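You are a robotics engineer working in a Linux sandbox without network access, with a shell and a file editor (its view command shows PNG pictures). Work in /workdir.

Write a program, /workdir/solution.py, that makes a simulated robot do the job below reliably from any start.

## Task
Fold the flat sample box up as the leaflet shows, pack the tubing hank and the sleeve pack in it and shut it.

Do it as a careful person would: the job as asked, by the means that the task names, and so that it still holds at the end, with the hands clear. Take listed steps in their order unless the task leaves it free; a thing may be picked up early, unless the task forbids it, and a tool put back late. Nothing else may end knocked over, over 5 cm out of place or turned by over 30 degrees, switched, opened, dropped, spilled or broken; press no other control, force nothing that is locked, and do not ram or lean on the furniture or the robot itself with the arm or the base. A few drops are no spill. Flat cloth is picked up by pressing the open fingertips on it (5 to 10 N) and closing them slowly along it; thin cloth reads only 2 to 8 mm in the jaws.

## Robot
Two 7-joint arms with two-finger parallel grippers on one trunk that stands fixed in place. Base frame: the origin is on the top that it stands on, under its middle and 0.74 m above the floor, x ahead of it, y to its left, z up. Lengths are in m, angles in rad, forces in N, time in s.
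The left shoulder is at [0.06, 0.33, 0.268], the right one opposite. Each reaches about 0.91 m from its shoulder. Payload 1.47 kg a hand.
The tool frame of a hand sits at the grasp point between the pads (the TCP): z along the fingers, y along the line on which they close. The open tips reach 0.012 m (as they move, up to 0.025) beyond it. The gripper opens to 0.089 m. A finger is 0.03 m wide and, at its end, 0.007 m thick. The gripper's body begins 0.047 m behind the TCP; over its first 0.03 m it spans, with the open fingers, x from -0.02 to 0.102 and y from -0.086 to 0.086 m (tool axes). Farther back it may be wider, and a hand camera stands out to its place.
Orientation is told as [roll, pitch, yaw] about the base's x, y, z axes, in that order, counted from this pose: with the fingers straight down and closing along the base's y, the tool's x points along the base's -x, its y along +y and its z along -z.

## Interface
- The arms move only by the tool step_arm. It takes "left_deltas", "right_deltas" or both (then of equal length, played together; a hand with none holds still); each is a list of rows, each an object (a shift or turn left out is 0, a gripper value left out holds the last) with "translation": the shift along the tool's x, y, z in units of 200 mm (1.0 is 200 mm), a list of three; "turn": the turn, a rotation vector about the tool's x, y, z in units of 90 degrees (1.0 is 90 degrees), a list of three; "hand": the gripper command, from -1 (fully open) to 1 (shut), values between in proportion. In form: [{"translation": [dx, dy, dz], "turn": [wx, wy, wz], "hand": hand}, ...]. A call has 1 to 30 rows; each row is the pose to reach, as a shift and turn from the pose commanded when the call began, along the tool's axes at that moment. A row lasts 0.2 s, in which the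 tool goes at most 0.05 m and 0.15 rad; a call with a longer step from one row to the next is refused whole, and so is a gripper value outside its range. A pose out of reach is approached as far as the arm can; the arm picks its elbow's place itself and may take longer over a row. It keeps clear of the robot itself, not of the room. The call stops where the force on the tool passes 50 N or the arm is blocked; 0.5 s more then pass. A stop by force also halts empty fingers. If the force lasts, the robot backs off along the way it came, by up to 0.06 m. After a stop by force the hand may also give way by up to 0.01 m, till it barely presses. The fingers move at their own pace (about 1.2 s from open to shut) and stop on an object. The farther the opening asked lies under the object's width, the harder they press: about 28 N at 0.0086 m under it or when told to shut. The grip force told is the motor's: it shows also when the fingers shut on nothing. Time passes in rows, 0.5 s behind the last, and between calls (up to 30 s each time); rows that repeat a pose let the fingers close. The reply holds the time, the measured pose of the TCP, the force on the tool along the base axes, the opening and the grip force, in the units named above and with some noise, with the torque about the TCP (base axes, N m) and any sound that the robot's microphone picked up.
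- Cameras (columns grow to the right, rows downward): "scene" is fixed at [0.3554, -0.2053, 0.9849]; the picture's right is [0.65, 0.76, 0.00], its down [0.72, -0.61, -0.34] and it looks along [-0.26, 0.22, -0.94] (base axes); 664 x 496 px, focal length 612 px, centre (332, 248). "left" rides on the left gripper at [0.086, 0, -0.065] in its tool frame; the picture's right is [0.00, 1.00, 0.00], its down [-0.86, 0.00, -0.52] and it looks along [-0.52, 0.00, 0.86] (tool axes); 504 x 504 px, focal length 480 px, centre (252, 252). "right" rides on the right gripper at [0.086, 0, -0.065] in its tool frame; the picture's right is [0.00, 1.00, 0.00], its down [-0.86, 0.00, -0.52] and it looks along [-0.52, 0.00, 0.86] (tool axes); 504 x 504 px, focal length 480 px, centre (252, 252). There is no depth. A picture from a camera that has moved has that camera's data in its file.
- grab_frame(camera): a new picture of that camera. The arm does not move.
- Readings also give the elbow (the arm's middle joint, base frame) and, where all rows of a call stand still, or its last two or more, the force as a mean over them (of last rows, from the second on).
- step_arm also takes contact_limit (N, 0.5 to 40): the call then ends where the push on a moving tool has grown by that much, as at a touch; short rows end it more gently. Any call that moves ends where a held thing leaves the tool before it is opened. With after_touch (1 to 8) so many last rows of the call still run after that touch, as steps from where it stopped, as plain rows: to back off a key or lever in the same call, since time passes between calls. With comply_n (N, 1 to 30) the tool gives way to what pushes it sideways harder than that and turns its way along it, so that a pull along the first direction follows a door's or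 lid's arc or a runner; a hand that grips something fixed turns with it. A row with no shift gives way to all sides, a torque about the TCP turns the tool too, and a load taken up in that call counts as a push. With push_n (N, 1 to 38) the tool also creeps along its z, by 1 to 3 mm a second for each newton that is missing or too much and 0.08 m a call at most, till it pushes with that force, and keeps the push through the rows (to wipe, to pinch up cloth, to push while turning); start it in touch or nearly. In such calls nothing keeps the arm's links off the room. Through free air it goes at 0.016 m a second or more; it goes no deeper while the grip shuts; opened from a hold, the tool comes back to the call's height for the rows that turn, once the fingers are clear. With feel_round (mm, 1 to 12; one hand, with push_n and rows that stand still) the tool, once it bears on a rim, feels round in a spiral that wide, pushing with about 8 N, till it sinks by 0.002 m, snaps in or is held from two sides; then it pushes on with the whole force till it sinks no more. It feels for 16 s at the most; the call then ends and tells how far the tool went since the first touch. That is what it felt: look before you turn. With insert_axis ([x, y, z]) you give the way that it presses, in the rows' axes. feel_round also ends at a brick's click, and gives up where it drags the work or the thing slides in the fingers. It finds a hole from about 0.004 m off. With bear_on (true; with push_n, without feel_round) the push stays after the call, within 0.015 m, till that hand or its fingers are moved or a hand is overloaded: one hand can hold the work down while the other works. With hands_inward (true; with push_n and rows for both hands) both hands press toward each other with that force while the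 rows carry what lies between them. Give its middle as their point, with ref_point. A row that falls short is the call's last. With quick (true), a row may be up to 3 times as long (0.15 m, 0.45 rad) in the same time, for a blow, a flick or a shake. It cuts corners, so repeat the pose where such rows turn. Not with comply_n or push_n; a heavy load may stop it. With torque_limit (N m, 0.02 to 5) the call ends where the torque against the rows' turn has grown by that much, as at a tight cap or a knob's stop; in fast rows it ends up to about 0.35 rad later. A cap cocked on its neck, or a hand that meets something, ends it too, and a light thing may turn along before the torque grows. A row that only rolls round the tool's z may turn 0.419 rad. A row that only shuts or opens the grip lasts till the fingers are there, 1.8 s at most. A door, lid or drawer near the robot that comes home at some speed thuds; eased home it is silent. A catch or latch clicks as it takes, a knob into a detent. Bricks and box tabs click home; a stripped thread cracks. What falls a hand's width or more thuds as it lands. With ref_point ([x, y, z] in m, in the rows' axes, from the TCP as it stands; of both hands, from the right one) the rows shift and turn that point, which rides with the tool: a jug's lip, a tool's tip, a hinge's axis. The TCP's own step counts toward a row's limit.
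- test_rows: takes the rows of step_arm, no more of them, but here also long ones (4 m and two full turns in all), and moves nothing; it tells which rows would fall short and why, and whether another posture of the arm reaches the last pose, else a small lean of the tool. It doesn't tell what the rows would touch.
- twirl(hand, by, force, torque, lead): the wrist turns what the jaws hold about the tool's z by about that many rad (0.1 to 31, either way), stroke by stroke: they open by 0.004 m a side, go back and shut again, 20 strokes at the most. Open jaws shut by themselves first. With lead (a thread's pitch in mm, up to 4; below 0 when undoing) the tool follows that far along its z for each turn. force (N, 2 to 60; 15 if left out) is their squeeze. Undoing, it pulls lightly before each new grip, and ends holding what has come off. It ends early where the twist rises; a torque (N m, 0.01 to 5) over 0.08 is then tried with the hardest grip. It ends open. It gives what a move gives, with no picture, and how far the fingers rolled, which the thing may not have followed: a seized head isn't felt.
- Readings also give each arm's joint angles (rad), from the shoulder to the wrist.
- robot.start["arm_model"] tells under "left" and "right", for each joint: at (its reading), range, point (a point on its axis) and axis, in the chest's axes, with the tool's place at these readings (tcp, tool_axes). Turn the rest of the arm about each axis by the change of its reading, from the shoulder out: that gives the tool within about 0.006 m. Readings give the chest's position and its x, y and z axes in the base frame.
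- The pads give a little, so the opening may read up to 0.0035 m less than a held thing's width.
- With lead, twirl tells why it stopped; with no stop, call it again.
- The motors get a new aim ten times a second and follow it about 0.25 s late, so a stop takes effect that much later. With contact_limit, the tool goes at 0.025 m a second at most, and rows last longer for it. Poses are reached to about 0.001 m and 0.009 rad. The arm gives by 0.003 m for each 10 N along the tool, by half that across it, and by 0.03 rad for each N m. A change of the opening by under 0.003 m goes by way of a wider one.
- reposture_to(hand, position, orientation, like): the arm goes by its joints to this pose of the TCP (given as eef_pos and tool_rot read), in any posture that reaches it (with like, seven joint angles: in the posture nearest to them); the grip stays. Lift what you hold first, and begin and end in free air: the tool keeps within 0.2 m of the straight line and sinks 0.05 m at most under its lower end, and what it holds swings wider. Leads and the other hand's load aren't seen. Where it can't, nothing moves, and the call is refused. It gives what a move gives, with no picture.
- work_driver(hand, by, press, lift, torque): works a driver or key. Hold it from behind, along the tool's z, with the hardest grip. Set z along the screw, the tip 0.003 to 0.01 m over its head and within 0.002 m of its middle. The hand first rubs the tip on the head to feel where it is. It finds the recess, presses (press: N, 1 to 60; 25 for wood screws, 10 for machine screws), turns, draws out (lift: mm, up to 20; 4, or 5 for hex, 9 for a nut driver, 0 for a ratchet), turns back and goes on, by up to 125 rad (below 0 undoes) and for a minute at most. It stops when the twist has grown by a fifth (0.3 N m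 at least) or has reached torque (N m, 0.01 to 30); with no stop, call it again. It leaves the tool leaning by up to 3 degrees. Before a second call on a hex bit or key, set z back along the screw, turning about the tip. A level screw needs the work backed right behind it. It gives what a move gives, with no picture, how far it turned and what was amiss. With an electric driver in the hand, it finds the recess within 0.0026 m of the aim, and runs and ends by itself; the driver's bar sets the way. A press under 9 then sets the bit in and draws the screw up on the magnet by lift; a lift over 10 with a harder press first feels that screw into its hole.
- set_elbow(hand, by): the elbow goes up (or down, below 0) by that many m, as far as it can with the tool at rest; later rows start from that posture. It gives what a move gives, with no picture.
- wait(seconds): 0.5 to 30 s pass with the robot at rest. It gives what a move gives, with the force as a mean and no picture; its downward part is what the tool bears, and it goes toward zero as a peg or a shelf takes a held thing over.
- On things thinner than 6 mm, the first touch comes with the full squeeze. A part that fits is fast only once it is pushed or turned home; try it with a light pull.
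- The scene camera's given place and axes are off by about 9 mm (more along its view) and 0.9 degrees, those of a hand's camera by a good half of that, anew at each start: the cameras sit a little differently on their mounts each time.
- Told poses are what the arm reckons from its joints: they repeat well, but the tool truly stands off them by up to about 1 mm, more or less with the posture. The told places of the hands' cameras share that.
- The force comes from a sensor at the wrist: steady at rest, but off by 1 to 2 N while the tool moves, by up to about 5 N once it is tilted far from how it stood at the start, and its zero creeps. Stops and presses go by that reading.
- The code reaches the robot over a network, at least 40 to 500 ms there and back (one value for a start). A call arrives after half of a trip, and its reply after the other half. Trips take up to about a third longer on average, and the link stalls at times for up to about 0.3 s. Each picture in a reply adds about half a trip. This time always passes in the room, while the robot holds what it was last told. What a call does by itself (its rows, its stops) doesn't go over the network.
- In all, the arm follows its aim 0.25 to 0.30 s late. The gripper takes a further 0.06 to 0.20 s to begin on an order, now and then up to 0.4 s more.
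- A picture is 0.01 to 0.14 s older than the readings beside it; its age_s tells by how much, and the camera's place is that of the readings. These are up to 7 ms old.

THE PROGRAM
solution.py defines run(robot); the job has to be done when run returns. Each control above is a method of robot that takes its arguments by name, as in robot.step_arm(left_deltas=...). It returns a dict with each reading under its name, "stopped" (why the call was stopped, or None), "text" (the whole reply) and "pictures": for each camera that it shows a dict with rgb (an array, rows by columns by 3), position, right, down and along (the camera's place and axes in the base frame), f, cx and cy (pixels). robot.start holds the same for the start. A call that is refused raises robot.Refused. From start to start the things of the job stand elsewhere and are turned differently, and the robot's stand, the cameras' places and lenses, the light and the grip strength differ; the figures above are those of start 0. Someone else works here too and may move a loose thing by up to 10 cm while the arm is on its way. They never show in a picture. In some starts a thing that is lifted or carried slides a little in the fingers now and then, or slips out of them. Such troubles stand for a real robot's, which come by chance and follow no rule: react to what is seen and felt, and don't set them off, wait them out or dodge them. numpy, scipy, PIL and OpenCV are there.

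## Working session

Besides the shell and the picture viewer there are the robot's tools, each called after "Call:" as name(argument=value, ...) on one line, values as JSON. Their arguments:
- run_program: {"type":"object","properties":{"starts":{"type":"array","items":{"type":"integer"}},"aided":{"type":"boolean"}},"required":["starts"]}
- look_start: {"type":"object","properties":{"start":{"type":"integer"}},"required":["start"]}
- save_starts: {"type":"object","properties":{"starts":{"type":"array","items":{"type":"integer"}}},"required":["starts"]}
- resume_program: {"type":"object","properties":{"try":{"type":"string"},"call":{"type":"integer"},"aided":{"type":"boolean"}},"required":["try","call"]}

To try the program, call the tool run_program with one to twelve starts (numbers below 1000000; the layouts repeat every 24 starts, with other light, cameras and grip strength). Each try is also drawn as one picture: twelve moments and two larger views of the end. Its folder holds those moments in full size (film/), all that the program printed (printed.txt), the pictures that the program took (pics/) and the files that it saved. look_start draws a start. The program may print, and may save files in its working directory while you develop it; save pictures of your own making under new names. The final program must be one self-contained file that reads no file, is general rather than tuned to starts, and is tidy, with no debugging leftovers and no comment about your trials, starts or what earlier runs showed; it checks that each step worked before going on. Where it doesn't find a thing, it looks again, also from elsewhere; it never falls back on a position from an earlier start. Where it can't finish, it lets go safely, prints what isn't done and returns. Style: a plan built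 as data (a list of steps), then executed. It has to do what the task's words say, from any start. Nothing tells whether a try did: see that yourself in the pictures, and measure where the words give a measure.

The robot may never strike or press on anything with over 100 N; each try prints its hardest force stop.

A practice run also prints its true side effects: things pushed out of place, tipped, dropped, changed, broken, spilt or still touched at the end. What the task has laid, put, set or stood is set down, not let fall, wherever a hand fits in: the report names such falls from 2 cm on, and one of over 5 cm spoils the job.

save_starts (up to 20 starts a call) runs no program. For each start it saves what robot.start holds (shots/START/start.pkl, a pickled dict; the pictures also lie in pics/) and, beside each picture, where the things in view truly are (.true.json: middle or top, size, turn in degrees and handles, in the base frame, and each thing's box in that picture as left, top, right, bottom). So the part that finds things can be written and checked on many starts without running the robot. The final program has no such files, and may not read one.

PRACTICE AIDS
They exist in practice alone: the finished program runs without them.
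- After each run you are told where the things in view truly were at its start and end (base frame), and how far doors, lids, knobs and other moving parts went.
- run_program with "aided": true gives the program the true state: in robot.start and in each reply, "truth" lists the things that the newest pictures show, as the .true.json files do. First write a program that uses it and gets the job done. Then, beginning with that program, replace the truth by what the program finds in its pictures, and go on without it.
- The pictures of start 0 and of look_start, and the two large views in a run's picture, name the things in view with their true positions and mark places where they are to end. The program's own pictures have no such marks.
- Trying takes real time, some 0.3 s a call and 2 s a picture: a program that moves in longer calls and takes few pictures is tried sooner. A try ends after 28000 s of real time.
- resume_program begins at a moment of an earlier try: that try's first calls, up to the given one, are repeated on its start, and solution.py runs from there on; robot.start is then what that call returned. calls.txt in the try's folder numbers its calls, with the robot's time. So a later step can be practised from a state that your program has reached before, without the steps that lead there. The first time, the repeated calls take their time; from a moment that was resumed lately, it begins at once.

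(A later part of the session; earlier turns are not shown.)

```bash
cd /workdir; wc -l dev/*.py; cat dev/mk.sh; cat dev/core.py
```

```text
   118 dev/base.py
    10 dev/c1.py
    64 dev/chk.py
   283 dev/core.py
   264 dev/core_old.py
    63 dev/dbg.py
    44 dev/dbg_old.py
    16 dev/e1.py
    28 dev/e2.py
     9 dev/e3.py
    12 dev/e4.py
    45 dev/fake.py
   318 dev/fold.py
   318 dev/fold_old.py
   318 dev/fold_old2.py
   456 dev/job.py
    26 dev/kin.py
    46 dev/lib1.py
    73 dev/model.py
     9 dev/mont.py
    12 dev/ortho.py
   148 dev/plan.py
   109 dev/plan_old.py
     9 dev/s1.py
    49 dev/steps.py
    18 dev/stub.py
    51 dev/x1.py
    16 dev/x10.py
    13 dev/x11.py
    12 dev/x12.py
     8 dev/x13.py
    10 dev/x14.py
    22 dev/x15.py
    37 dev/x16.py
    13 dev/x17.py
    17 dev/x18.py
   101 dev/x19.py
    22 dev/x2.py
    93 dev/x20.py
    19 dev/x21.py
    27 dev/x3.py
    32 dev/x4.py
    15 dev/x5.py
    15 dev/x6.py
    27 dev/x7.py
    24 dev/x8.py
    29 dev/x9.py
    26 dev/y1.py
  3494 total
#!/bin/bash
# EYES=stub mk.sh [run call] ; EXTRA=file appended
cd /workdir
{ cat dev/core.py dev/model.py dev/plan.py dev/${EYES:-eyes}.py dev/job.py dev/steps.py dev/dbg.py $EXTRA
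if [ -n "$1" ]; then echo "RESUME = $(grep "^($2, " $(find runs/$1* -name state.txt) | tail -1)"; fi
} > ${OUT:-solution.py}
python3 -m py_compile ${OUT:-solution.py}; date
import itertools
import math
import re
from dataclasses import dataclass, field, replace

import cv2
import numpy as np
from scipy.spatial import cKDTree
from scipy.spatial.transform import Rotation

# ---------------------------------------------------------------- geometry (mm, degrees)

DOWN = np.diag([-1.0, 1.0, -1.0])   # tool axes with the fingers straight down
TIP = 24.5                          # the shut fingertips, beyond the TCP
WRIST = 271                         # the wrist, behind them
SHOULDER = {'left': np.array([60.0, 330, 268]), 'right': np.array([60.0, -330, 268])}
FULL_GAP = 88.7
UP = np.array([0.0, 0.0, 1.0])
HANDS = ('left', 'right')
OTHER = {'left': 'right', 'right': 'left'}
JOINT_GIVE = 1.3                    # mrad per newton metre
TOOL_GIVE = np.diag([0.1, 0.18, 0.22])   # mm per newton


def sin(a):
    return math.sin(math.radians(a))


def cos(a):
    return math.cos(math.radians(a))


def wrap(a):
    return (a + 180) % 360 - 180


def azimuth(v):
    return math.degrees(math.atan2(v[1], v[0]))


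def heading(az):
    return np.array([cos(az), sin(az), 0.0])


def turn(axis, a):
    return Rotation.from_euler(axis, a, degrees=True).as_matrix()


def rotvec(matrix):
    return Rotation.from_matrix(matrix).as_rotvec()


def attitude(cam, lean=0, to=0):
    """Tool axes: the camera's side faces azimuth cam, then the wrist leans toward azimuth to."""
    return turn('z', to) @ turn('y', lean) @ turn('z', cam + 180 - to) @ DOWN


@dataclass(frozen=True)
class Way:
    """A waypoint of the shut fingertips; step is the travel per row, wait the rows spent there."""
    tip: np.ndarray
    axes: np.ndarray
    step: float = 40
    gap: float = None
    wait: int = 0

    def shifted(self, by, **changes):
        return replace(self, tip=self.tip + by, **changes)


@dataclass(frozen=True)
class Frame:
    """A place on the table."""
    x: float = 0
    y: float = 0
    yaw: float = 0

    @property
    def axes(self):
        return turn('z', self.yaw)

    def to_base(self, p):
        return np.asarray(p, float) @ self.axes.T + [self.x, self.y, 0]

    def to_local(self, p):
        return (np.asarray(p, float) - [self.x, self.y, 0]) @ self.axes

    def moved(self, x=0, y=0, yaw=0):
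        return Frame(*self.to_base([x, y, 0])[:2], self.yaw + yaw)

    def way(self, tip, axes, **options):
        return Way(self.to_base(tip), self.axes @ axes, **options)

    def toward(self, goal, share):
        return Frame(self.x + share * (goal.x - self.x), self.y + share * (goal.y - self.y),
                     self.yaw + share * wrap(goal.yaw - self.yaw))

    def near(self, other, mm, degrees=180):
        return math.hypot(self.x - other.x, self.y - other.y) <= mm and abs(wrap(self.yaw - other.yaw)) <= degrees


class Failed(Exception):
    """A step did not work."""


# ---------------------------------------------------------------- where the hands can go

COLUMNS = [(0, 0, 47, 0, 90), (0, 0, 22, 0, 900), (42, 0, 32, 85, 120), (-50, 0, 36, 85, 135),   # x, y, radius, foot, top
           (60, 330, 64, 0, 400), (60, -330, 64, 0, 400)]


def shortening(gap):
    """How far the open fingertips stay behind the shut ones."""
    return 54.3 - math.sqrt(55 ** 2 - (gap / 2 - 9) ** 2)


def hand_balls(way, gap):
    """The middles and radii of balls that enclose the hand."""
    balls = np.array([(x, s * y, z, r) for s in (1, -1) for x, y, z, r in (
        *[(x, gap / 2 + 4, z, 9) for x in (-8, 8) for z in (-8, -24)],
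        (0, gap / 2 + 8, -44, 17), (0, 33 + 0.38 * gap, -78, 22), (0, 20, -135, 40))]
        + [(84, 0, -104, 27), (-42, 0, -122, 26), (0, 0, -200, 46), (0, 0, -WRIST, 50)])
    return way.tip + balls[:, :3] @ way.axes.T, balls[:, 3]


def apart(one, other):
    """The room between two hands in these poses."""
    (places, radii), (others, other_radii) = hand_balls(one, 0), hand_balls(other, 0)
    return (np.linalg.norm(places[:, None] - others, axis=2) - radii[:, None] - other_radii).min()


def leeway(hand, way, gap=0):
    """Roughly how many mm a pose lies inside what the arm can do and clear of the robot's own parts and the table."""
    wrist = way.tip - WRIST * way.axes[:, 2]
    reach = wrist - SHOULDER[hand]
    forearm = reach - 297 * UP
    places, radii = hand_balls(way, gap)
    slack = [np.linalg.norm(reach) - 203, 640 - np.linalg.norm(reach), np.hypot(*wrist[:2]) - 105,
             2 * (160 - abs(wrap(azimuth(reach) - azimuth(way.axes[:, 0])))),
             4 * (math.degrees(math.acos(forearm @ way.axes[:, 2] / np.linalg.norm(forearm))) - 14),
             3 * (places[:, 2] - radii - 4)[radii > 20].min()]
    for x, y, radius, foot, top in COLUMNS:
        aside = np.hypot(places[:, 0] - x, places[:, 1] - y) - radius
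        beyond = np.maximum(np.maximum(foot - places[:, 2], places[:, 2] - top), 0)
        slack.append((np.hypot(np.maximum(aside, 0), beyond) - radii).min())
    return min(slack)


def round_shoulder(hand, start, end, count=6):
    """Waypoints on an arc round the shoulder, along which the tool only turns about the vertical."""
    a, b = (start.tip - SHOULDER[hand]), (end.tip - SHOULDER[hand])
    sweep = wrap(azimuth(b) - azimuth(a))
    spin = sweep + wrap(azimuth(end.axes[:, 0]) - azimuth(b)) - wrap(azimuth(start.axes[:, 0]) - azimuth(a))
    return [Way(SHOULDER[hand] + heading(azimuth(a) + t * sweep) * ((1 - t) * np.hypot(*a[:2]) + t * np.hypot(*b[:2]))
                + UP * ((1 - t) * a[2] + t * b[2]), turn('z', t * spin) @ start.axes, step=25)
            for t in np.linspace(0, 1, count + 1)]


# ---------------------------------------------------------------- the arms

class Arms:
    """Plays waypoints on the robot and keeps track of what it was last told."""

    def __init__(self, robot):
        self.robot = robot
        self.reply = robot.start
        self.models = robot.start.get('arm_model') or MODELS
        self.aim = {hand: self.measured(hand) for hand in HANDS}
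        self.zero = {hand: np.zeros(3) for hand in HANDS}
        self.order = dict.fromkeys(HANDS)
        self.sounds = ''

    def measured(self, hand):
        axes = Rotation.from_euler('xyz', self.reply[hand + '_tool_rot']).as_matrix() @ DOWN
        return Way(1000 * np.array(self.reply[hand + '_eef_pos']) + TIP * axes[:, 2], axes)

    def force(self, hand):
        return np.array(self.reply.get(hand + '_mean force', self.reply[hand + '_force'])) - self.zero[hand]

    def tare(self, hand):
        self.zero[hand] = self.zero[hand] + self.force(hand)

    def gap(self, hand):
        return 1000 * self.reply[hand + '_finger_gap']

    def holds(self, hand):
        """Whether something keeps the fingers from closing as far as they were told to."""
        return self.order[hand] is not None and self.gap(hand) > self.order[hand] + 1.2

    @staticmethod
    def between(start, ways):
        """One waypoint per row."""
        out = []
        for way in ways:
            spin = rotvec(start.axes.T @ way.axes)
            count = max(1, math.ceil(np.linalg.norm(way.tip - start.tip) / way.step),
                        math.ceil(np.linalg.norm(spin) / 0.14))
            for k in range(1, count + 1):
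                axes = start.axes @ Rotation.from_rotvec(spin * k / count).as_matrix()
                out.append(Way(start.tip + (way.tip - start.tip) * k / count, axes, gap=way.gap))
            out += [out[-1]] * way.wait
            start = way
        return out

    def rows(self, hand, ways):
        start, out = self.aim[hand], []
        for way in ways:
            shift = way.tip - TIP * way.axes[:, 2] - start.tip + TIP * start.axes[:, 2]
            out.append({'translation': (start.axes.T @ shift / 200).tolist(),
                        'turn': (rotvec(start.axes.T @ way.axes) / (math.pi / 2)).tolist()})
            if way.gap not in (None, self.order[hand]):   # the same order again would open the fingers for a moment
                self.order[hand] = way.gap
                out[-1]['hand'] = float(np.clip(1 - 2 * way.gap / FULL_GAP, -1, 1))
        return out

    def go(self, paths, holding=False, **options):
        """Plays {hand: waypoints}. Returns False where a contact_limit ended the move."""
        paths = {hand: self.between(self.aim[hand], ways) for hand, ways in paths.items()}
        count = max(map(len, paths.values()))
        paths = {hand: ways + ways[-1:] * (count - len(ways)) for hand, ways in paths.items()}
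        done = 0
        while done < count:
            part = {hand: ways[done:done + 30] for hand, ways in paths.items()}
            self.reply = self.robot.step_arm(
                **{hand + '_deltas': self.rows(hand, ways) for hand, ways in part.items()}, **options)
            self.sounds += self.reply['text']
            self.aim.update({hand: ways[-1] for hand, ways in part.items()})
            DBG(self, paths)  # DEV
            stopped = self.reply['stopped'] or ('out of reach' in self.reply['text'] and 'out of reach')
            if stopped:
                meant, self.aim = self.aim, {hand: self.measured(hand) for hand in HANDS}
                for hand in paths:
                    if abs(self.gap(hand) - (self.order[hand] or 0)) > 6:
                        self.order[hand] = None
                if 'left the tool' in stopped and not holding:
                    # A finger that slides off the card counts as losing a hold: take the move up again.
                    row = int(re.search(r'row (\d+)', stopped).group(1))
                    for hand in set(HANDS) - set(paths):
                        self.go({hand: [replace(meant[hand], gap=None, step=4, wait=1)]})
                    return self.go({hand: ways[done + row - 1:] for hand, ways in paths.items()}, **options)
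                if 'contact_limit' in options and self.reply['stopped']:
                    return False
                raise Failed('a move fell short: ' + stopped)
            done += 30
        return True

    def swing(self, hand, way):
        """Goes there by the joints, through free air, and ends with the elbow up and the wrist unflipped."""
        side = 1 if hand == 'right' else -1
        reach = way.tip - WRIST * way.axes[:, 2] - SHOULDER[hand]
        facing, camera = azimuth(reach), azimuth(way.axes[:, 0])
        like = [side * facing / 3, -15, side * facing * 2 / 3, 150, 0, 40, side * wrap(facing - camera)]
        self.reply = self.robot.reposture_to(
            hand=hand, position=((way.tip - TIP * way.axes[:, 2]) / 1000).tolist(), like=np.radians(like).tolist(),
            orientation=Rotation.from_matrix(way.axes @ DOWN.T).as_euler('xyz').tolist())
        self.aim[hand] = self.measured(hand)
        DBG(self, [hand], q=True)  # DEV

    def give(self, hand):
        """The matrix by which the fingertips yield to a force, in the arm's present posture."""
        model, tool = self.models[hand], self.aim[hand].axes
        tip = self.measured(hand).tip / 1000 - self.reply['chest position']
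        axes, shift, levers = np.eye(3), np.zeros(3), []
        for point, axis, by in zip(model['point'], model['axis'], np.subtract(self.reply[hand + '_joint angles'], model['at'])):
            levers.append(np.cross(axes @ axis, tip - axes @ point - shift))
            bend = Rotation.from_rotvec(np.multiply(axis, by)).as_matrix()
            axes, shift = axes @ bend, shift + axes @ (point - bend @ point)
        return JOINT_GIVE * np.transpose(levers) @ levers + tool @ TOOL_GIVE @ tool.T

    def press(self, wanted):
        """Shifts the hands, which are in touch or nearly, till each feels its force: {hand: force}."""
        for attempt in range(9):
            paths = {}
            for hand, force in wanted.items():
                miss = self.force(hand) - force
                if np.linalg.norm(miss) > (1.8 + 0.08 * np.linalg.norm(force)) * (1 + attempt // 5):
                    by = self.give(hand) @ miss
                    by *= min(0.9 if attempt < 3 else 0.6, 9 / np.linalg.norm(by))
                    paths[hand] = [self.aim[hand].shifted(by, step=1.5, gap=None, wait=2)]
            if not paths:
                return
            self.go(paths)
        raise Failed('the fingers found nothing firm to bear on')
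```

```bash
cd /workdir; cat dev/model.py dev/plan.py
```

```text
# ---------------------------------------------------------------- the box

def mirrored(half):
    return half + [(-x, y) for x, y in reversed(half)]


def blank_panels():
    """name: (parent, a point of the crease, the way the panel runs from it, outline), all as the blank lies flat.

    The box's x runs along the front wall, its y from the front wall to the lid, from the middle of the floor."""
    panels = {
        'floor': (None, None, None, mirrored([(81.5, -64), (81.5, 64)])),
        'front wall': ('floor', (0, -64), (0, -1), mirrored([(83, -64), (83, -103.2)])),
        'wall top': ('front wall', (0, -103.2), (0, -1), mirrored([(83, -103.2), (83, -110.1)])),
        'inner wall': ('wall top', (0, -110.1), (0, -1), mirrored([(79, -110.1), (76, -146.5)])),
        'back wall': ('floor', (0, 64), (0, 1), mirrored([(81.5, 64), (81.5, 103)])),
        'lid': ('back wall', (0, 103), (0, 1), mirrored([(77, 103), (77, 221)])),
        'flap': ('lid', (0, 221), (0, 1), mirrored([(70, 221), (70, 239), (60, 251.5)])),
    }
    for s, side in ((1, 'right'), (-1, 'left')):
        def flip(points):
            return [(s * x, y) for x, y in points]
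        panels[side + ' side'] = ('floor', (s * 81.5, 0), (s, 0),
                                  flip([(81.5, -60.7), (120.5, -60.7), (120.5, 60.7), (81.5, 60.7)]))
        panels[side + ' front ear'] = (side + ' side', (0, -60.7), (0, -1),
                                       flip([(84, -60.7), (119.5, -60.7), (119.5, -90), (108.5, -110), (84, -110)]))
        panels[side + ' back ear'] = (side + ' side', (0, 60.7), (0, 1),
                                      flip([(84, 60.7), (119.5, 60.7), (119.5, 86), (108.5, 105.5), (84, 105.5)]))
        panels[side + ' wing'] = ('lid', (s * 77, 0), (s, 0),
                                  flip([(77, 109), (90, 114), (101, 126), (107, 143), (107, 202), (77, 213)]))
    return panels


PANELS = blank_panels()


def panel_pose(name, angles):
    """The turn and shift that take a panel from the flat blank to its place, given the creases' angles."""
    parent, point, runs, _ = PANELS[name]
    if parent is None:
        return np.eye(3), np.zeros(3)
    axes, shift = panel_pose(parent, angles)
    pivot = np.array([*point, 1.5])
    fold = Rotation.from_rotvec(np.cross([*runs, 0], [0, 0, 1]) * math.radians(angles.get(name, 0))).as_matrix()
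    return axes @ fold, shift + axes @ (pivot - fold @ pivot)


def on_panel(name, angles, points):
    axes, shift = panel_pose(name, angles)
    return np.asarray(points, float) @ axes.T + shift


def prism(outline, foot, top):
    return np.array([(x, y, z) for z in (foot, top) for x, y in outline], float)


def spread(outline, z, spacing=10):
    """Points all over a convex outline, at that height."""
    corners = np.array(outline, float)
    rim = np.concatenate([np.linspace(a, b, int(math.dist(a, b) / spacing) + 1, endpoint=False)
                          for a, b in zip(corners, np.roll(corners, -1, 0))])
    grid = [p for p in itertools.product(*[np.arange(low + spacing, high, spacing) for low, high in zip(rim.min(0), rim.max(0))])
            if cv2.pointPolygonTest(corners.astype(np.float32), p, True) > spacing / 2]
    return np.array([(x, y, z) for x, y in (*rim, *grid)])


PANEL_POINTS = {name: spread(panel[3], 1.5) for name, panel in PANELS.items()}


def box_points(angles):
    return np.concatenate([on_panel(name, angles, points) for name, points in PANEL_POINTS.items()])


# ---------------------------------------------------------------- the things to pack

@dataclass(frozen=True)
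class Grip:
    """How a thing is taken, in its own frame: where, with the camera's side toward which azimuth, and its width there."""
    x: float
    y: float
    cam: float
    width: float
    opening: float
    askew: float = 0   # by this much the closing jaws turn it

    def way(self, place, lean, z=0, **options):
        axes = attitude(self.cam + self.askew, lean, self.cam + self.askew)
        return place.way([self.x, self.y, z + 2 + finger_drop(axes)], axes, **options)


@dataclass(frozen=True, eq=False)
class Thing:
    name: str
    outline: list
    height: float
    radius: float
    alike: int          # it looks the same when turned by that much
    grips: list
    awkward_grips: list

    def turned(self, place):
        return [place.moved(yaw=a) for a in range(0, 360, self.alike)]


HANK = Thing('tubing hank', [(42 * cos(a), 42 * sin(a)) for a in range(0, 360, 15)], 17, 42, 20,
             [Grip(0, 30.5, cam, 22, 37) for cam in (0, 180)], [])
PACK = Thing('sleeve pack', mirrored([(35, -20), (35, 20)]), 25, 40, 180,
             [Grip(0, 0, cam, 40, 64) for cam in (0, 180)] + [Grip(0, 0, cam, 70, 88) for cam in (90, -90)],
             [Grip(x, 0, cam, 40, 80, askew) for cam in (0, 180) for x in (-18, 0, 18) for askew in (-24, 0, 24)])
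THINGS = (HANK, PACK)


# ---------------------------------------------------------------- choosing how to reach

TABLE_REACH = 303                    # nothing is pressed or set down farther ahead than this
SIDES_PLACE = Frame(248, 0, 90)      # where the box lies while its sides, its front and its lid are worked on
FRONT_PLACE = Frame(240, -5, 38)
LID_PLACE = Frame(208, -60, 0)
SPARE_PLACES = [Frame(x, s * y, 90) for x, y in ((255, 305), (170, 285)) for s in (1, -1)]
BLANK_MIDDLE = 45                    # along the box's y
PRESS_POINTS = [(s * x, y, 3) for s in (1, -1) for x, y in (
    (101, -85), (101, -35), (101, 0), (101, 35), (101, 83), (45, -128), (55, -83), (55, 130), (55, 195), (91, 172), (40, 236))]


def finger_reach(axes, direction):
    """How far the shut fingers stand out from their middle in that direction."""
    x, y, _ = np.abs(direction @ axes)
    return max(15.5 * x + 6.5 * y, 8 * x + 12.5 * y)


def finger_drop(axes):
    """How far the lowest corner of the shut fingertips lies under their middle."""
    return 15.5 * abs(axes[2, 0]) + 6.5 * abs(axes[2, 1])


def blank_between(start, goal, share):
    """A place of the box as it turns about the blank's middle on the way to the goal."""
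    return start.moved(y=BLANK_MIDDLE).toward(goal.moved(y=BLANK_MIDDLE), share).moved(y=-BLANK_MIDDLE)


def plan_drag(start, goal):
    """The paths of two fingers that press on the flat blank and take it as far toward the goal as they can, and its place then."""
    def path(point, share, count):
        places = [blank_between(start, goal, t) for t in np.linspace(0, share, count)]
        return [Way(place.to_base(point), attitude(place.yaw - places[count // 2].yaw)) for place in places]

    for share in (1, 0.8, 0.6, 0.45, 0.33, 0.25, 0.18, 0.12):
        paths = {point: path(point, share, 7) for point in PRESS_POINTS}
        room = {(hand, point): min(min(leeway(hand, way), TABLE_REACH - way.tip[0], 30) for way in paths[point])
                for hand in HANDS for point in PRESS_POINTS}
        pairs = [(min(room['left', a], room['right', b]) + math.dist(a, b) / 5, a, b)
                 for a, b in itertools.permutations(PRESS_POINTS, 2)
                 if min(room['left', a], room['right', b]) > 8 and math.dist(a, b) > 190
                 and all(one.tip[1] - other.tip[1] > 155 for one, other in zip(paths[a], paths[b]))]
        if pairs:
            points = dict(zip(HANDS, max(pairs)[1:]))
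            length = max(6 * math.dist(paths[point][0].tip, paths[point][1].tip) for point in points.values())
            return {hand: path(point, share, int(length / 4) + 2) for hand, point in points.items()}, blank_between(start, goal, share)
    raise Failed('the hands cannot reach the blank')


def work_area(start, angles, goal):
    """The floor plan of what the box sweeps over on its way to the goal and as it is folded, as a polygon."""
    flat, shares = box_points({}), np.linspace(0, 1, 12)
    points = [blank_between(start, goal, t).to_base(box_points(angles)) for t in shares]
    points += [SIDES_PLACE.toward(FRONT_PLACE, t).to_base(flat) for t in shares]
    points += [FRONT_PLACE.toward(LID_PLACE, t).to_base(flat[flat[:, 1] > -65]) for t in shares]
    points.append(LID_PLACE.to_base([(20, 292, 0), (60, 292, 0), (-150, 185, 0), (150, 185, 0)]))   # the fingers at the flaps
    return cv2.convexHull(np.concatenate(points)[:, :2].astype(np.float32))


def in_area(area, thing, place):
    return cv2.pointPolygonTest(area, (place.x, place.y), True) > -thing.radius - 8


def plan_carry(sources, goals, grips, obstacles):
    """The hand, grip, lean, source, goal and height of the carry that leaves the arm the most leeway, or None."""
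    def free(way, gap):
        places, radii = hand_balls(way, gap)
        return (obstacles.query(places)[0] > radii - 2).all()

    def height(source, goal):
        line = np.linspace([source.x, source.y], [goal.x, goal.y], 12)
        passed = np.linalg.norm(obstacles.data[:, None, :2] - line, axis=2).min(1) < 95
        return obstacles.data[passed, 2].max(initial=-5) + 22

    best, heights = (-math.inf, None), {goal: height(sources[0], goal) for goal in goals}
    for hand, lean, grip, source in itertools.product(HANDS, (0, 10, 20, 28, 34, -15, -30), grips, sources):
        start = grip.way(source, lean)
        cost = abs(lean) / 2 + abs(grip.askew) / 3 + abs(grip.x) / 3 + 20 * (SHOULDER[hand][1] * source.y < 0)
        if 30 - cost <= best[0]:
            continue
        first = min(leeway(hand, start, grip.opening), leeway(hand, start.shifted(70 * UP), grip.opening), 30)
        if first <= 0 or first - cost <= best[0] or not free(start, grip.opening):
            continue
        for goal, clear in heights.items():
            end = replace(grip, askew=0).way(goal, lean)
            arc = round_shoulder(hand, start.shifted(clear * UP), end.shifted(clear * UP))
            least = min(first, *[leeway(hand, way, grip.width) for way in (*arc, end)])
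            if least > 0 and least - cost > best[0] and free(end.shifted(3 * UP), grip.width + 9):
                best = (least - cost, (hand, grip, lean, source, goal, clear))
    return best[1]


def viewpoint(x, y, az, distance=420):
    """The pose from which a hand's camera looks down at that spot from azimuth az."""
    axes = attitude(az, 2, az)
    eye = np.array([x, y, 0]) + distance * (sin(33) * heading(az) + cos(33) * UP)
    return Way(eye - axes @ [86, 0, -65 - TIP], axes)


def both_ways(x, y, az):
    return {'left': viewpoint(x, y, az), 'right': viewpoint(x, -y, -az)}


AT_BOX = both_ways(215, 0, 65)
ASIDE = both_ways(175, 250, 10)
FARTHER_OUT = both_ways(230, 330, -10)
ACROSS = [{hand: way} for az in (-45, 10) for hand, way in both_ways(215, 0, az).items()]
```

```bash
cd /workdir; cat dev/job.py
```

```text
# ---------------------------------------------------------------- the job

@dataclass(frozen=True)
class Hold:
    """Shut fingers that hold the box down at a point of it, pushing a little toward azimuth brace."""
    hand: str
    x: float
    y: float
    axes: np.ndarray
    brace: float
    z: float = 3

    def tip(self, above=0):
        return [self.x, self.y, self.z + finger_drop(self.axes) + above]


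@dataclass(frozen=True)
class Crease:
    """A crease at distance hinge toward azimuth az, its panel's length, and where along it and how turned the fingers work."""
    panel: str
    hand: str
    az: float
    hinge: float
    length: float
    along: float
    twist: float


@dataclass(frozen=True)
class Step:
    """What to do, where the box must lie for it, and the angles of the creases that show that it worked."""
    name: str
    act: object
    args: tuple = ()
    place: Frame = None
    angles: dict = field(default_factory=dict)


HANDLES = {'inner wall': ('right', -10, -60.5, 0), 'left side': ('right', -81.5, 0, -90), 'right side': ('left', 81.5, 0, -90)}
CLOSING = [   # back wall, lid, the rear fingertip's distance from the lid's crease, the tool's lean, mm per row, rows to wait
    *[(back, 0, 92, 0, 12, 0) for back in range(17, 89, 6)], *[(89, lid, 95, 0, 10, 0) for lid in range(2, 36, 6)],
    *[(89, lid, 95, 0, 5, 0) for lid in (40, 45, 50, 55)], (90, 60, 85, -6, 5, 0), (90, 68, 70, -10, 5, 3),
    (90, 69, 55, -6, 3, 4), (90, 69, 43, -3, 3, 4), (90, 76, 41, -3.5, 2, 4), (90, 82, 41, -1.5, 2, 4), (90, 87, 43, 2, 2, 0),
    (90, 86, 62, 3, 4, 2), (90, 87, 95, 3, 5, 0), (90, 91, 95, 3, 1.5, 3)]


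class Job:
    def __init__(self, robot):
        self.robot = robot
        self.arms = Arms(robot)
        self.eyes = Eyes(robot, self.arms)
        self.box = None
        self.angles = {name: 0 for name in PANELS if name != 'floor'}
        self.things = {}
        self.packed = set()
        D.job = self  # DEV

    # ---- carrying out a step

    def carry_out(self, step):
        for _ in range(4):
            if step.place:
                self.prepare(step)
            if self.attempt(step.act, *step.args, expect=step.angles) and self.shows(step.angles):
                return
        raise Failed('four attempts did not do it')

    def attempt(self, act, *args, expect=None):
        """Does one thing, withdraws the hands and looks. Tells whether nothing went amiss."""
        log('ACT', act.__name__, *[getattr(a, 'panel', getattr(a, 'name', '')) for a in args])  # DEV
        worked = True
        try:
            act(self, *args)
        except (Failed, self.robot.Refused) as why:
            print(f'{act.__name__}: {why}')
            log('NOTE', act.__name__, str(why)[:150])  # DEV
            worked = False
        self.withdraw()
        self.look(expect or {})
        return worked

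    def shows(self, angles):
        return all(abs(self.angles[name] - angle) < 14 for name, angle in angles.items())

    def prepare(self, step):
        """Gets loose things out of the way and the box to its place."""
        for _ in range(14):
            area = work_area(self.box, self.angles, step.place)
            in_the_way = [thing for thing, place in self.things.items()
                          if thing not in self.packed and thing not in step.args and in_area(area, thing, place)]
            if in_the_way:
                self.attempt(Job.put_aside, in_the_way[0])
            elif not self.box.near(step.place, 8, 4):
                self.attempt(Job.move_box, step.place)
            else:
                return
        raise Failed('the box could not be brought to where the hands can work on it')

    # ---- moving about and looking

    def go(self, hand, *ways, **options):
        return self.arms.go({hand: list(ways)}, **options)

    def at(self, tip, axes, **options):
        return self.box.way(tip, axes, **options)

    def cruise(self, way):
        """That pose, high enough over the box to swing about."""
        z = max(140, box_points(self.angles)[:, 2].max() + 75, way.tip[2])
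        return replace(way, tip=np.array([*way.tip[:2], z]), step=40, wait=0)

    def set_gaps(self, gaps):
        changes = {hand: [replace(self.arms.aim[hand], gap=gap, wait=0)] for hand, gap in gaps.items() if gap != self.arms.order[hand]}
        if changes:
            self.arms.go(changes)

    def travel(self, ways):
        """Swings the hands to these poses, each as soon as the other is out of its way. A hand with none waits aside."""
        waiting = {hand: ways.get(hand, ASIDE[hand]) for hand in HANDS}
        for attempt in range(4):
            for hand in sorted(waiting, key=lambda hand: -apart(waiting[hand], self.arms.aim[OTHER[hand]])):
                aim, way = self.arms.aim[hand], waiting[hand]
                try:
                    if np.linalg.norm(aim.tip - way.tip) > 5 or np.abs(aim.axes - way.axes).max() > 0.05:
                        self.arms.swing(hand, way)
                    del waiting[hand]
                except self.robot.Refused as why:
                    log('NOTE refused', hand, str(why)[:120])  # DEV
                    if attempt:
                        self.go(hand, Way(aim.tip + [35, 0, 30] + SHOULDER[hand] * [0, 0.05, 0], attitude(azimuth(aim.axes[:, 0]))))
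            if not waiting:
                return
        raise Failed('the arms found no way there')

    def approach(self, ways):
        """Brings the hands over their places of work and makes sure that the box still lies as it was seen."""
        self.set_gaps({hand: way.gap for hand, way in ways.items()})
        self.travel({hand: self.cruise(way) for hand, way in ways.items()})
        if not self.eyes.confirms(self.eyes.view(next(iter(ways))), self.box, self.angles):
            raise Failed('the box is no longer where it was seen')

    def lower(self, paths):
        if not self.arms.go(paths, contact_limit=10):
            raise Failed('the fingers came down on something')

    def withdraw(self):
        """Lets go, takes the strain off fingers that press without dragging the card, and lifts the hands."""
        arms = self.arms
        self.set_gaps({hand: min(arms.gap(hand) + 14, FULL_GAP) for hand in HANDS if arms.holds(hand)})
        eased = {hand: Way(arms.measured(hand).tip + UP, arms.aim[hand].axes, step=4) for hand in HANDS}
        paths = {hand: [way, way.shifted(20 * UP, step=15), self.cruise(way)] for hand, way in eased.items() if way.tip[2] < self.cruise(way).tip[2] - 5}
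        if paths:
            arms.go(paths)

    def views(self, ways):
        self.travel(ways)
        self.set_gaps(dict.fromkeys(ways, FULL_GAP))
        return [self.eyes.view(hand) for hand in ways]

    def note_things(self, views):
        for thing in THINGS:
            place = self.eyes.find(views, thing)
            if place:
                self.things[thing] = place

    def survey(self):
        """Finds the blank and the things, and learns from views all round how the cameras sit on the hands."""
        views = self.views(ASIDE)
        for ways in (*ACROSS, AT_BOX):
            views += self.views(ways)
        self.box = self.eyes.calibrate(views)
        self.note_things(views)
        for thing in set(THINGS) - set(self.things):
            self.seek(thing)

    def look(self, expect):
        views = []
        for ways in (AT_BOX, *ACROSS, ASIDE):
            views += self.views(ways)
            seen = self.box and self.eyes.follow(views, self.box, self.angles, expect)
            if seen:
                self.box, self.angles = seen
                self.note_things(views)
                return
        raise Failed('the box is nowhere to be seen')

    def seek(self, thing):
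        side = 'right' if thing in self.things and self.things[thing].y < 0 else 'left'
        for ways in ({side: ASIDE[side]}, AT_BOX, ASIDE, FARTHER_OUT, *ACROSS):
            place = self.eyes.find(self.views(ways), thing)
            if place:
                self.things[thing] = place
                return place
        raise Failed(f'the {thing.name} is nowhere to be seen')

    # ---- moving the box

    def move_box(self, goal):
        walls = [panel for panel in HANDLES if self.angles[panel] > 75]
        if walls:
            self.slide_box(*HANDLES[walls[0]], goal)
        else:
            self.drag_blank(goal)

    def drag_blank(self, goal):
        paths, end = plan_drag(self.box, goal)
        self.approach({hand: replace(path[0], gap=0) for hand, path in paths.items()})
        self.arms.go({hand: [path[0].shifted(45 * UP)] for hand, path in paths.items()})
        self.lower({hand: [path[0].shifted(4 * UP, wait=2)] for hand, path in paths.items()})
        for hand in HANDS:
            self.arms.tare(hand)
        self.arms.go({hand: [path[0].shifted(-UP, step=2, wait=1)] for hand, path in paths.items()})
        self.arms.press(dict.fromkeys(HANDS, 7 * UP))
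        self.box = end
        self.arms.go({hand: [way.shifted(self.arms.aim[hand].tip - path[0].tip) for way in path] for hand, path in paths.items()})

    def slide_box(self, hand, x, y, cam, goal):
        """Pinches a standing wall and slides the box by it."""
        start, axes = self.box, attitude(cam)
        self.approach({hand: self.at([x, y, 14], axes, gap=28)})
        self.go(hand, self.at([x, y, 60], axes))
        self.lower({hand: [self.at([x, y, 14], axes)]})
        self.go(hand, self.at([x, y, 14], axes, gap=0))
        if self.arms.gap(hand) < 1:
            raise Failed('the fingers missed the wall')
        self.box = goal
        self.go(hand, *[start.toward(goal, t).way([x, y, 14], axes, step=12) for t in np.linspace(0, 1, 10)], holding=True)
        self.go(hand, self.at([x, y, 14], axes, gap=28))

    # ---- folding

    def begin(self, hand, way, hold, newtons=33, brace=8):
        """Brings one hand over its work and holds the box down with the other."""
        self.approach({hand: way, hold.hand: self.at(hold.tip(), hold.axes, gap=0)})
        self.go(hold.hand, self.at(hold.tip(45), hold.axes))
        self.lower({hold.hand: [self.at(hold.tip(4), hold.axes, wait=2)]})
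        self.arms.tare(hold.hand)
        self.go(hold.hand, self.at(hold.tip(-3), hold.axes, step=2, wait=1))
        self.arms.press({hold.hand: newtons * UP - brace * heading(self.box.yaw + hold.brace)})

    def beside(self, crease):
        """Gives waypoints by the fingers' distance from the crease and their height over the table."""
        out, axes = heading(crease.az), attitude(crease.az + crease.twist)
        offset = out * (crease.hinge + finger_reach(axes, out)) + heading(crease.az + 90) * crease.along
        return lambda u, z, **options: self.at(offset + out * u + UP * z, axes, gap=0, **options)

    def lift_edge(self, crease, clear=7, push=16):
        """Bears on the edge of a flat panel and takes it up by friction, till its crease is broken."""
        hand, length, at, outward = crease.hand, crease.length, self.beside(crease), heading(self.box.yaw + crease.az)
        self.go(hand, at(length + clear, 70), at(length + clear, 8), at(length + clear, 2.5, step=3, wait=2))
        self.arms.tare(hand)
        self.go(hand, at(length + 7, 2.5, step=8), at(length + 7, -1, step=1), at(length + 3, -1, step=4), at(length + 3, -4, step=1.5, wait=2))
        on_table = self.arms.force(hand)[2] > 5   # beyond the table's edge the card droops
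        z = -1 if on_table else -4
        self.go(hand, at(length + 3, z, step=3), at(length - 2, z, step=2, wait=2))
        self.arms.press({hand: push * outward + 3 * on_table * UP, OTHER[hand]: (7 + 1.6 * push) * UP - push / 2 * outward})
        start = self.arms.aim[hand]
        self.go(hand, *[start.shifted(length * ((cos(a) - 1) * outward + sin(a) * UP), step=4) for a in range(3, 52, 3)])
        if np.linalg.norm(self.arms.force(hand)) < 1.8:
            raise Failed('the finger slid off the edge')

    def get_behind(self, crease, lifted):
        at, length = self.beside(crease), crease.length
        away = [at(length * cos(50) + 4, length * sin(50) + 3, step=5), at(length + 7, length * sin(50) + 3, step=15)]
        self.go(crease.hand, *(away if lifted else [at(length + 7, 70)]), at(length + 7, 5, step=20))

    def push_over(self, crease, angle):
        """Pushes a panel that stands up a little over to that angle, from where it springs back part of the way."""
        hand, length, at, arm = crease.hand, crease.length, self.beside(crease), 0.8 * crease.length
        ways = [at(length - 2, 5, step=10)]
        for a in range(25, 91, 13):
            ways.append(at(length * cos(a) + 1.5 * sin(a) - 4 + a / 30, np.clip(length * sin(a) - 9, 5, arm), step=8))
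        for a in np.arange(angle, 95, -9)[::-1]:
            ways.append(at(arm * cos(a) + 1.5 * sin(a) - 1.5, 1.5 + arm * sin(a) - 1.5 * cos(a), step=6 if a < 140 else 1))
        self.go(hand, *ways[:-1], replace(ways[-1], wait=4))
        if np.linalg.norm(self.arms.force(hand)) < 2:
            raise Failed('the finger slid off the panel')
        self.go(hand, at(5, arm + 3, step=15), at(length - 5, arm + 3, step=15), at(length, 70))

    def fold(self, crease, hold, angle):
        self.begin(crease.hand, self.beside(crease)(crease.length + 7, 0), hold)
        flat = self.angles[crease.panel] < 15
        if flat:
            self.lift_edge(crease)
        holder = self.arms.aim[hold.hand]
        self.go(hold.hand, holder.shifted((self.arms.measured(hold.hand).tip - holder.tip) / 2, step=3))
        self.get_behind(crease, flat)
        self.push_over(crease, angle)

    def fold_ears(self, side, hold):
        """Sweeps both ears of a standing side round to its inner face, then sets the side upright again."""
        hand, axes = OTHER[hold.hand], attitude(90 - 90 * side)

        def at(end, a, z=5.5, step=15, wait=0):
            normal = np.array([side * cos(a), end * sin(a), 0])
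            return self.at(np.array([side * 81.5, end * 60.7, z]) + 28 * np.array([-side * sin(a), end * cos(a), 0])
                           + normal * (1.5 + finger_reach(axes, normal)), axes, step=step, gap=0, wait=wait)

        self.begin(hand, at(1, -62), hold, 17, 4)
        for end in (1, -1):
            self.go(hand, at(end, -62, 65, 40), *[at(end, a) for a in range(-62, 180, 15)], at(end, 180, step=5, wait=3),
                    *[at(end, a) for a in (150, 120, 90, 70)], at(end, 70, 65, 30))
        self.go(hand, *[self.at([side * x, 0, z], axes, step=step, wait=wait) for x, z, step, wait in (
            (120, 65, 40, 0), (120, 33, 40, 0), (108, 33, 10, 0), (96.5, 33, 3, 5), (106, 33, 3, 0), (115, 70, 40, 0))])

    def raise_front_wall(self, top, wall, hold):
        """Bends the wall's top over first, so that it gives way there later, then lifts the wall by that fold."""
        self.begin(top.hand, self.beside(top)(top.length + 7, 0), hold)
        flat = self.angles[top.panel] < 15
        if flat:
            self.lift_edge(top)
        if self.angles[wall.panel] < 15:
            if self.angles[top.panel] < 40:
                self.get_behind(top, flat)
                self.push_over(top, 115)
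            self.lift_edge(wall, clear=32)
        else:
            self.go(wall.hand, self.beside(wall)(70, 70), self.beside(wall)(70, 12), self.beside(wall)(25, 12, step=8))
        at = self.beside(wall)
        self.go(wall.hand, at(2, 30, step=3, wait=2), at(50, 30, step=12), at(60, 60))

    def roll_in(self, hold, gap=29):
        """Takes the front wall between the open jaws, stands it up, pinches the inner wall down and presses its tabs home."""
        def astride(y, z, lean, **options):
            middle = np.array([-10, y + gap / 2 * cos(lean), z + gap / 2 * sin(lean)])
            return self.at(middle, attitude(0, lean, -90), gap=gap, **options)

        def at(y, z, **options):
            return self.at([-10, y, z], attitude(0), **options)

        self.begin('right', astride(-150, 50, 55), hold)
        self.arms.sounds = ''
        if self.angles['inner wall'] < 80:
            self.go('right', astride(-150, 50, 55), astride(-135, 28, 55), astride(-110, 26, 55, step=10), astride(-67, 27, 55, step=4, wait=2))
            self.go('right', *[astride(y, z, lean, step=2) for y, z, lean in ((-66.5, 24, 42), (-66, 20, 33), (-65.5, 15, 15), (-66, 14, 0))])
            self.go('right', astride(-67, 9, 0, step=1.5), astride(-67, 2, 0, step=1.5, wait=2))
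            for opening, y in ((19, -57.5), (12, -60), (6, -60.5), (0, -60.5)):
                self.go('right', at(y, 3.5, gap=opening, step=1.5, wait=4))
            seated = self.arms.gap('right') < 12
            self.box = self.box.moved(y=self.box.to_local(self.arms.measured('right').tip)[1] + 61)
            self.go('right', at(-61, 3.5, gap=36 if seated else FULL_GAP))
            self.go('right', at(-61, 80, step=12))
            if not seated:
                raise Failed('the inner wall did not go down')
        self.go('right', at(-58, 80), at(-58, 60, gap=0, wait=3), at(-58, 47, step=4, wait=2), at(-58, 35, step=1, wait=4), at(-58, 70, step=10))
        if 'click' not in self.arms.sounds:
            raise Failed('the tabs did not click home')

    def raise_back_wall(self, hold):
        """Lifts the lid by its flap till a finger fits behind it, and sweeps it up with the back wall."""
        def on_flap(back, up=9, pull=0, **options):
            return self.at(on_panel('lid', {'back wall': back}, [39, 220.5 + pull, up]), attitude(0, back, -90), **options)

        def behind(back, lid, step):
            axes, angles = attitude(90, 20, 90), {'back wall': back, 'lid': lid}
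            if back + lid < 70:
                edge = on_panel('lid', angles, [54, 222, 0])
                corner = edge + min(25, (edge[2] - 3 - 31 * sin(20)) / cos(20)) * axes[:, 2]
            else:
                corner = on_panel('lid', angles, [54, 197, 0])
            return self.at(corner + 15.5 * axes[:, 0], axes, step=step, gap=0)

        first = max(7, round(self.angles['back wall']) - 5)
        start = behind(first, 0, 40).shifted(8 * heading(self.box.yaw + 90))
        flat = self.angles['back wall'] < 9
        self.begin('left', on_flap(0, 60, 4, gap=36) if flat else start, hold, 22, 0)
        if flat:
            self.go('left', on_flap(0, 60, 4), on_flap(0, 9, 4, step=15))
            self.go('left', on_flap(0, gap=0, step=1, wait=4))
            self.go('left', *[on_flap(a, pull=min(2.5, a / 4), step=10) for a in range(2, 43, 4)], *[on_flap(a, step=15) for a in range(40, 15, -4)])
            self.go('left', on_flap(16, 9, 3, gap=36, step=1, wait=3))
            self.go('left', on_flap(16, 55, 3, step=15), start.shifted(85 * UP))
        self.go('left', start, *[behind(a, 0, 12) for a in range(first + 3, 90, 5)], behind(90, 0, 12), replace(behind(90, 6, 8), wait=3),
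                *[behind(a, 0, 20) for a in range(90, 24, -10)], behind(30, 0, 20).shifted(30 * heading(self.box.yaw + 90)))

    def shut_lid(self, hold, gap=76):
        """With the jaws open across the lid, the rear finger folds it down while the front one tucks the flap in."""
        def astride(back, lid, along, lean, step=40, wait=0):
            axes, angles = attitude(180, lean, 90), {'back wall': back, 'lid': lid}
            if back + lid + lean < 90:
                rear = on_panel('lid', angles, [10, 222, 0]) + (118 - along) * axes[:, 2]
            else:
                rear = on_panel('lid', angles, [10, 103 + along, 0])
            return self.at(rear - gap / 2 * axes[:, 1] + shortening(gap) * axes[:, 2], axes, gap=gap, step=step, wait=wait)

        back, lid = self.angles['back wall'] - 8, max(0, self.angles['lid'] - 8)
        start = astride(back, lid, 92, 0).shifted(8 * heading(self.box.yaw + 90))
        self.begin('left', start, hold, 27, 2)
        self.go('left', start, *[astride(row[0], max(lid, row[1]), *row[2:]) for row in CLOSING if row[0] > back + 2])

    # ---- the things

    def obstacles(self, thing):
        box = self.box.to_base(box_points(self.angles))
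        others = [place.to_base(spread(other.outline, other.height)) for other, place in self.things.items() if other is not thing]
        return cKDTree(np.concatenate([box[box[:, 2] > 5], *others]))

    def floor_under(self, place):
        return 3 * bool((np.abs(self.box.to_local([place.x, place.y, 0])[:2]) < (80, 62)).all())

    def put_aside(self, thing):
        source = self.seek(thing)
        spare = [place for place in SPARE_PLACES if not any(place.near(at, 105) for other, at in self.things.items() if other is not thing)]
        for place in sorted(spare, key=lambda place: place.y * source.y < 0):
            for grips in (thing.grips, thing.awkward_grips):
                plan = plan_carry(thing.turned(source), [place.moved(yaw=a) for a in (0, 180)], grips, self.obstacles(thing))
                if plan:
                    return self.carry(thing, *plan)
        raise Failed(f'no hand can take the {thing.name}')

    def pack(self, thing, x, y, yaws):
        goals = [self.box.moved(x, y, yaw) for yaw in yaws]
        plan = plan_carry(thing.turned(self.seek(thing)), goals, thing.grips, self.obstacles(thing))
        if not plan:
            self.put_aside(thing)
            raise Failed(f'the {thing.name} had to be laid where a hand can take it to the box')
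        self.carry(thing, *plan)
        self.withdraw()
        place = self.eyes.find(self.views(AT_BOX), thing)
        if not place or not place.near(goals[0], 12):
            raise Failed(f'the {thing.name} does not lie in its place in the box')
        self.packed.add(thing)

    def carry(self, thing, hand, grip, lean, source, goal, clear):
        log('NOTE carry', hand, grip, lean, round(source.yaw), round(goal.yaw), round(clear))  # DEV
        self.set_gaps({hand: grip.opening})
        self.travel({hand: self.cruise(grip.way(source, lean))})
        seen = self.eyes.find([self.eyes.view(hand)], thing)
        if not seen or not seen.near(source, 12):
            raise Failed(f'the {thing.name} is no longer where it was seen')
        source = replace(source, x=seen.x, y=seen.y)
        taken = grip.way(source, lean, self.floor_under(source))
        self.go(hand, taken.shifted(50 * UP))
        self.lower({hand: [replace(taken, wait=1)]})
        self.go(hand, replace(taken, gap=grip.width - 8))
        if abs(self.arms.gap(hand) - grip.width + 1) > 5:
            raise Failed(f'the fingers did not get the {thing.name}')
        hold = self.eyes.hold(hand, thing)
        laid = replace(grip, askew=0).way(goal, lean, self.floor_under(goal))
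        arc = round_shoulder(hand, taken.shifted(clear * UP), laid.shifted(clear * UP))
        for leg, way_back in (([replace(arc[0], step=10, wait=3)], []), (arc, arc[::-1])):
            self.go(hand, *leg, holding=True)
            if not self.arms.holds(hand):
                raise Failed(f'the {thing.name} slipped out of the fingers')
            if np.linalg.norm(self.eyes.hold(hand, thing) - hold) > 40:
                self.set_down(hand, grip, [way.shifted(20 * UP) for way in way_back], taken)
                raise Failed(f'the {thing.name} slid in the fingers')
        self.set_down(hand, grip, [], laid)
        self.things[thing] = goal

    def set_down(self, hand, grip, ways, place):
        self.go(hand, *ways, replace(place, tip=np.array([*place.tip[:2], min(self.arms.aim[hand].tip[2], place.tip[2] + 55)]), step=15), holding=True)
        self.go(hand, place.shifted(0.5 * UP, wait=1), holding=True, contact_limit=6)
        self.set_gaps({hand: grip.width + 9})
```

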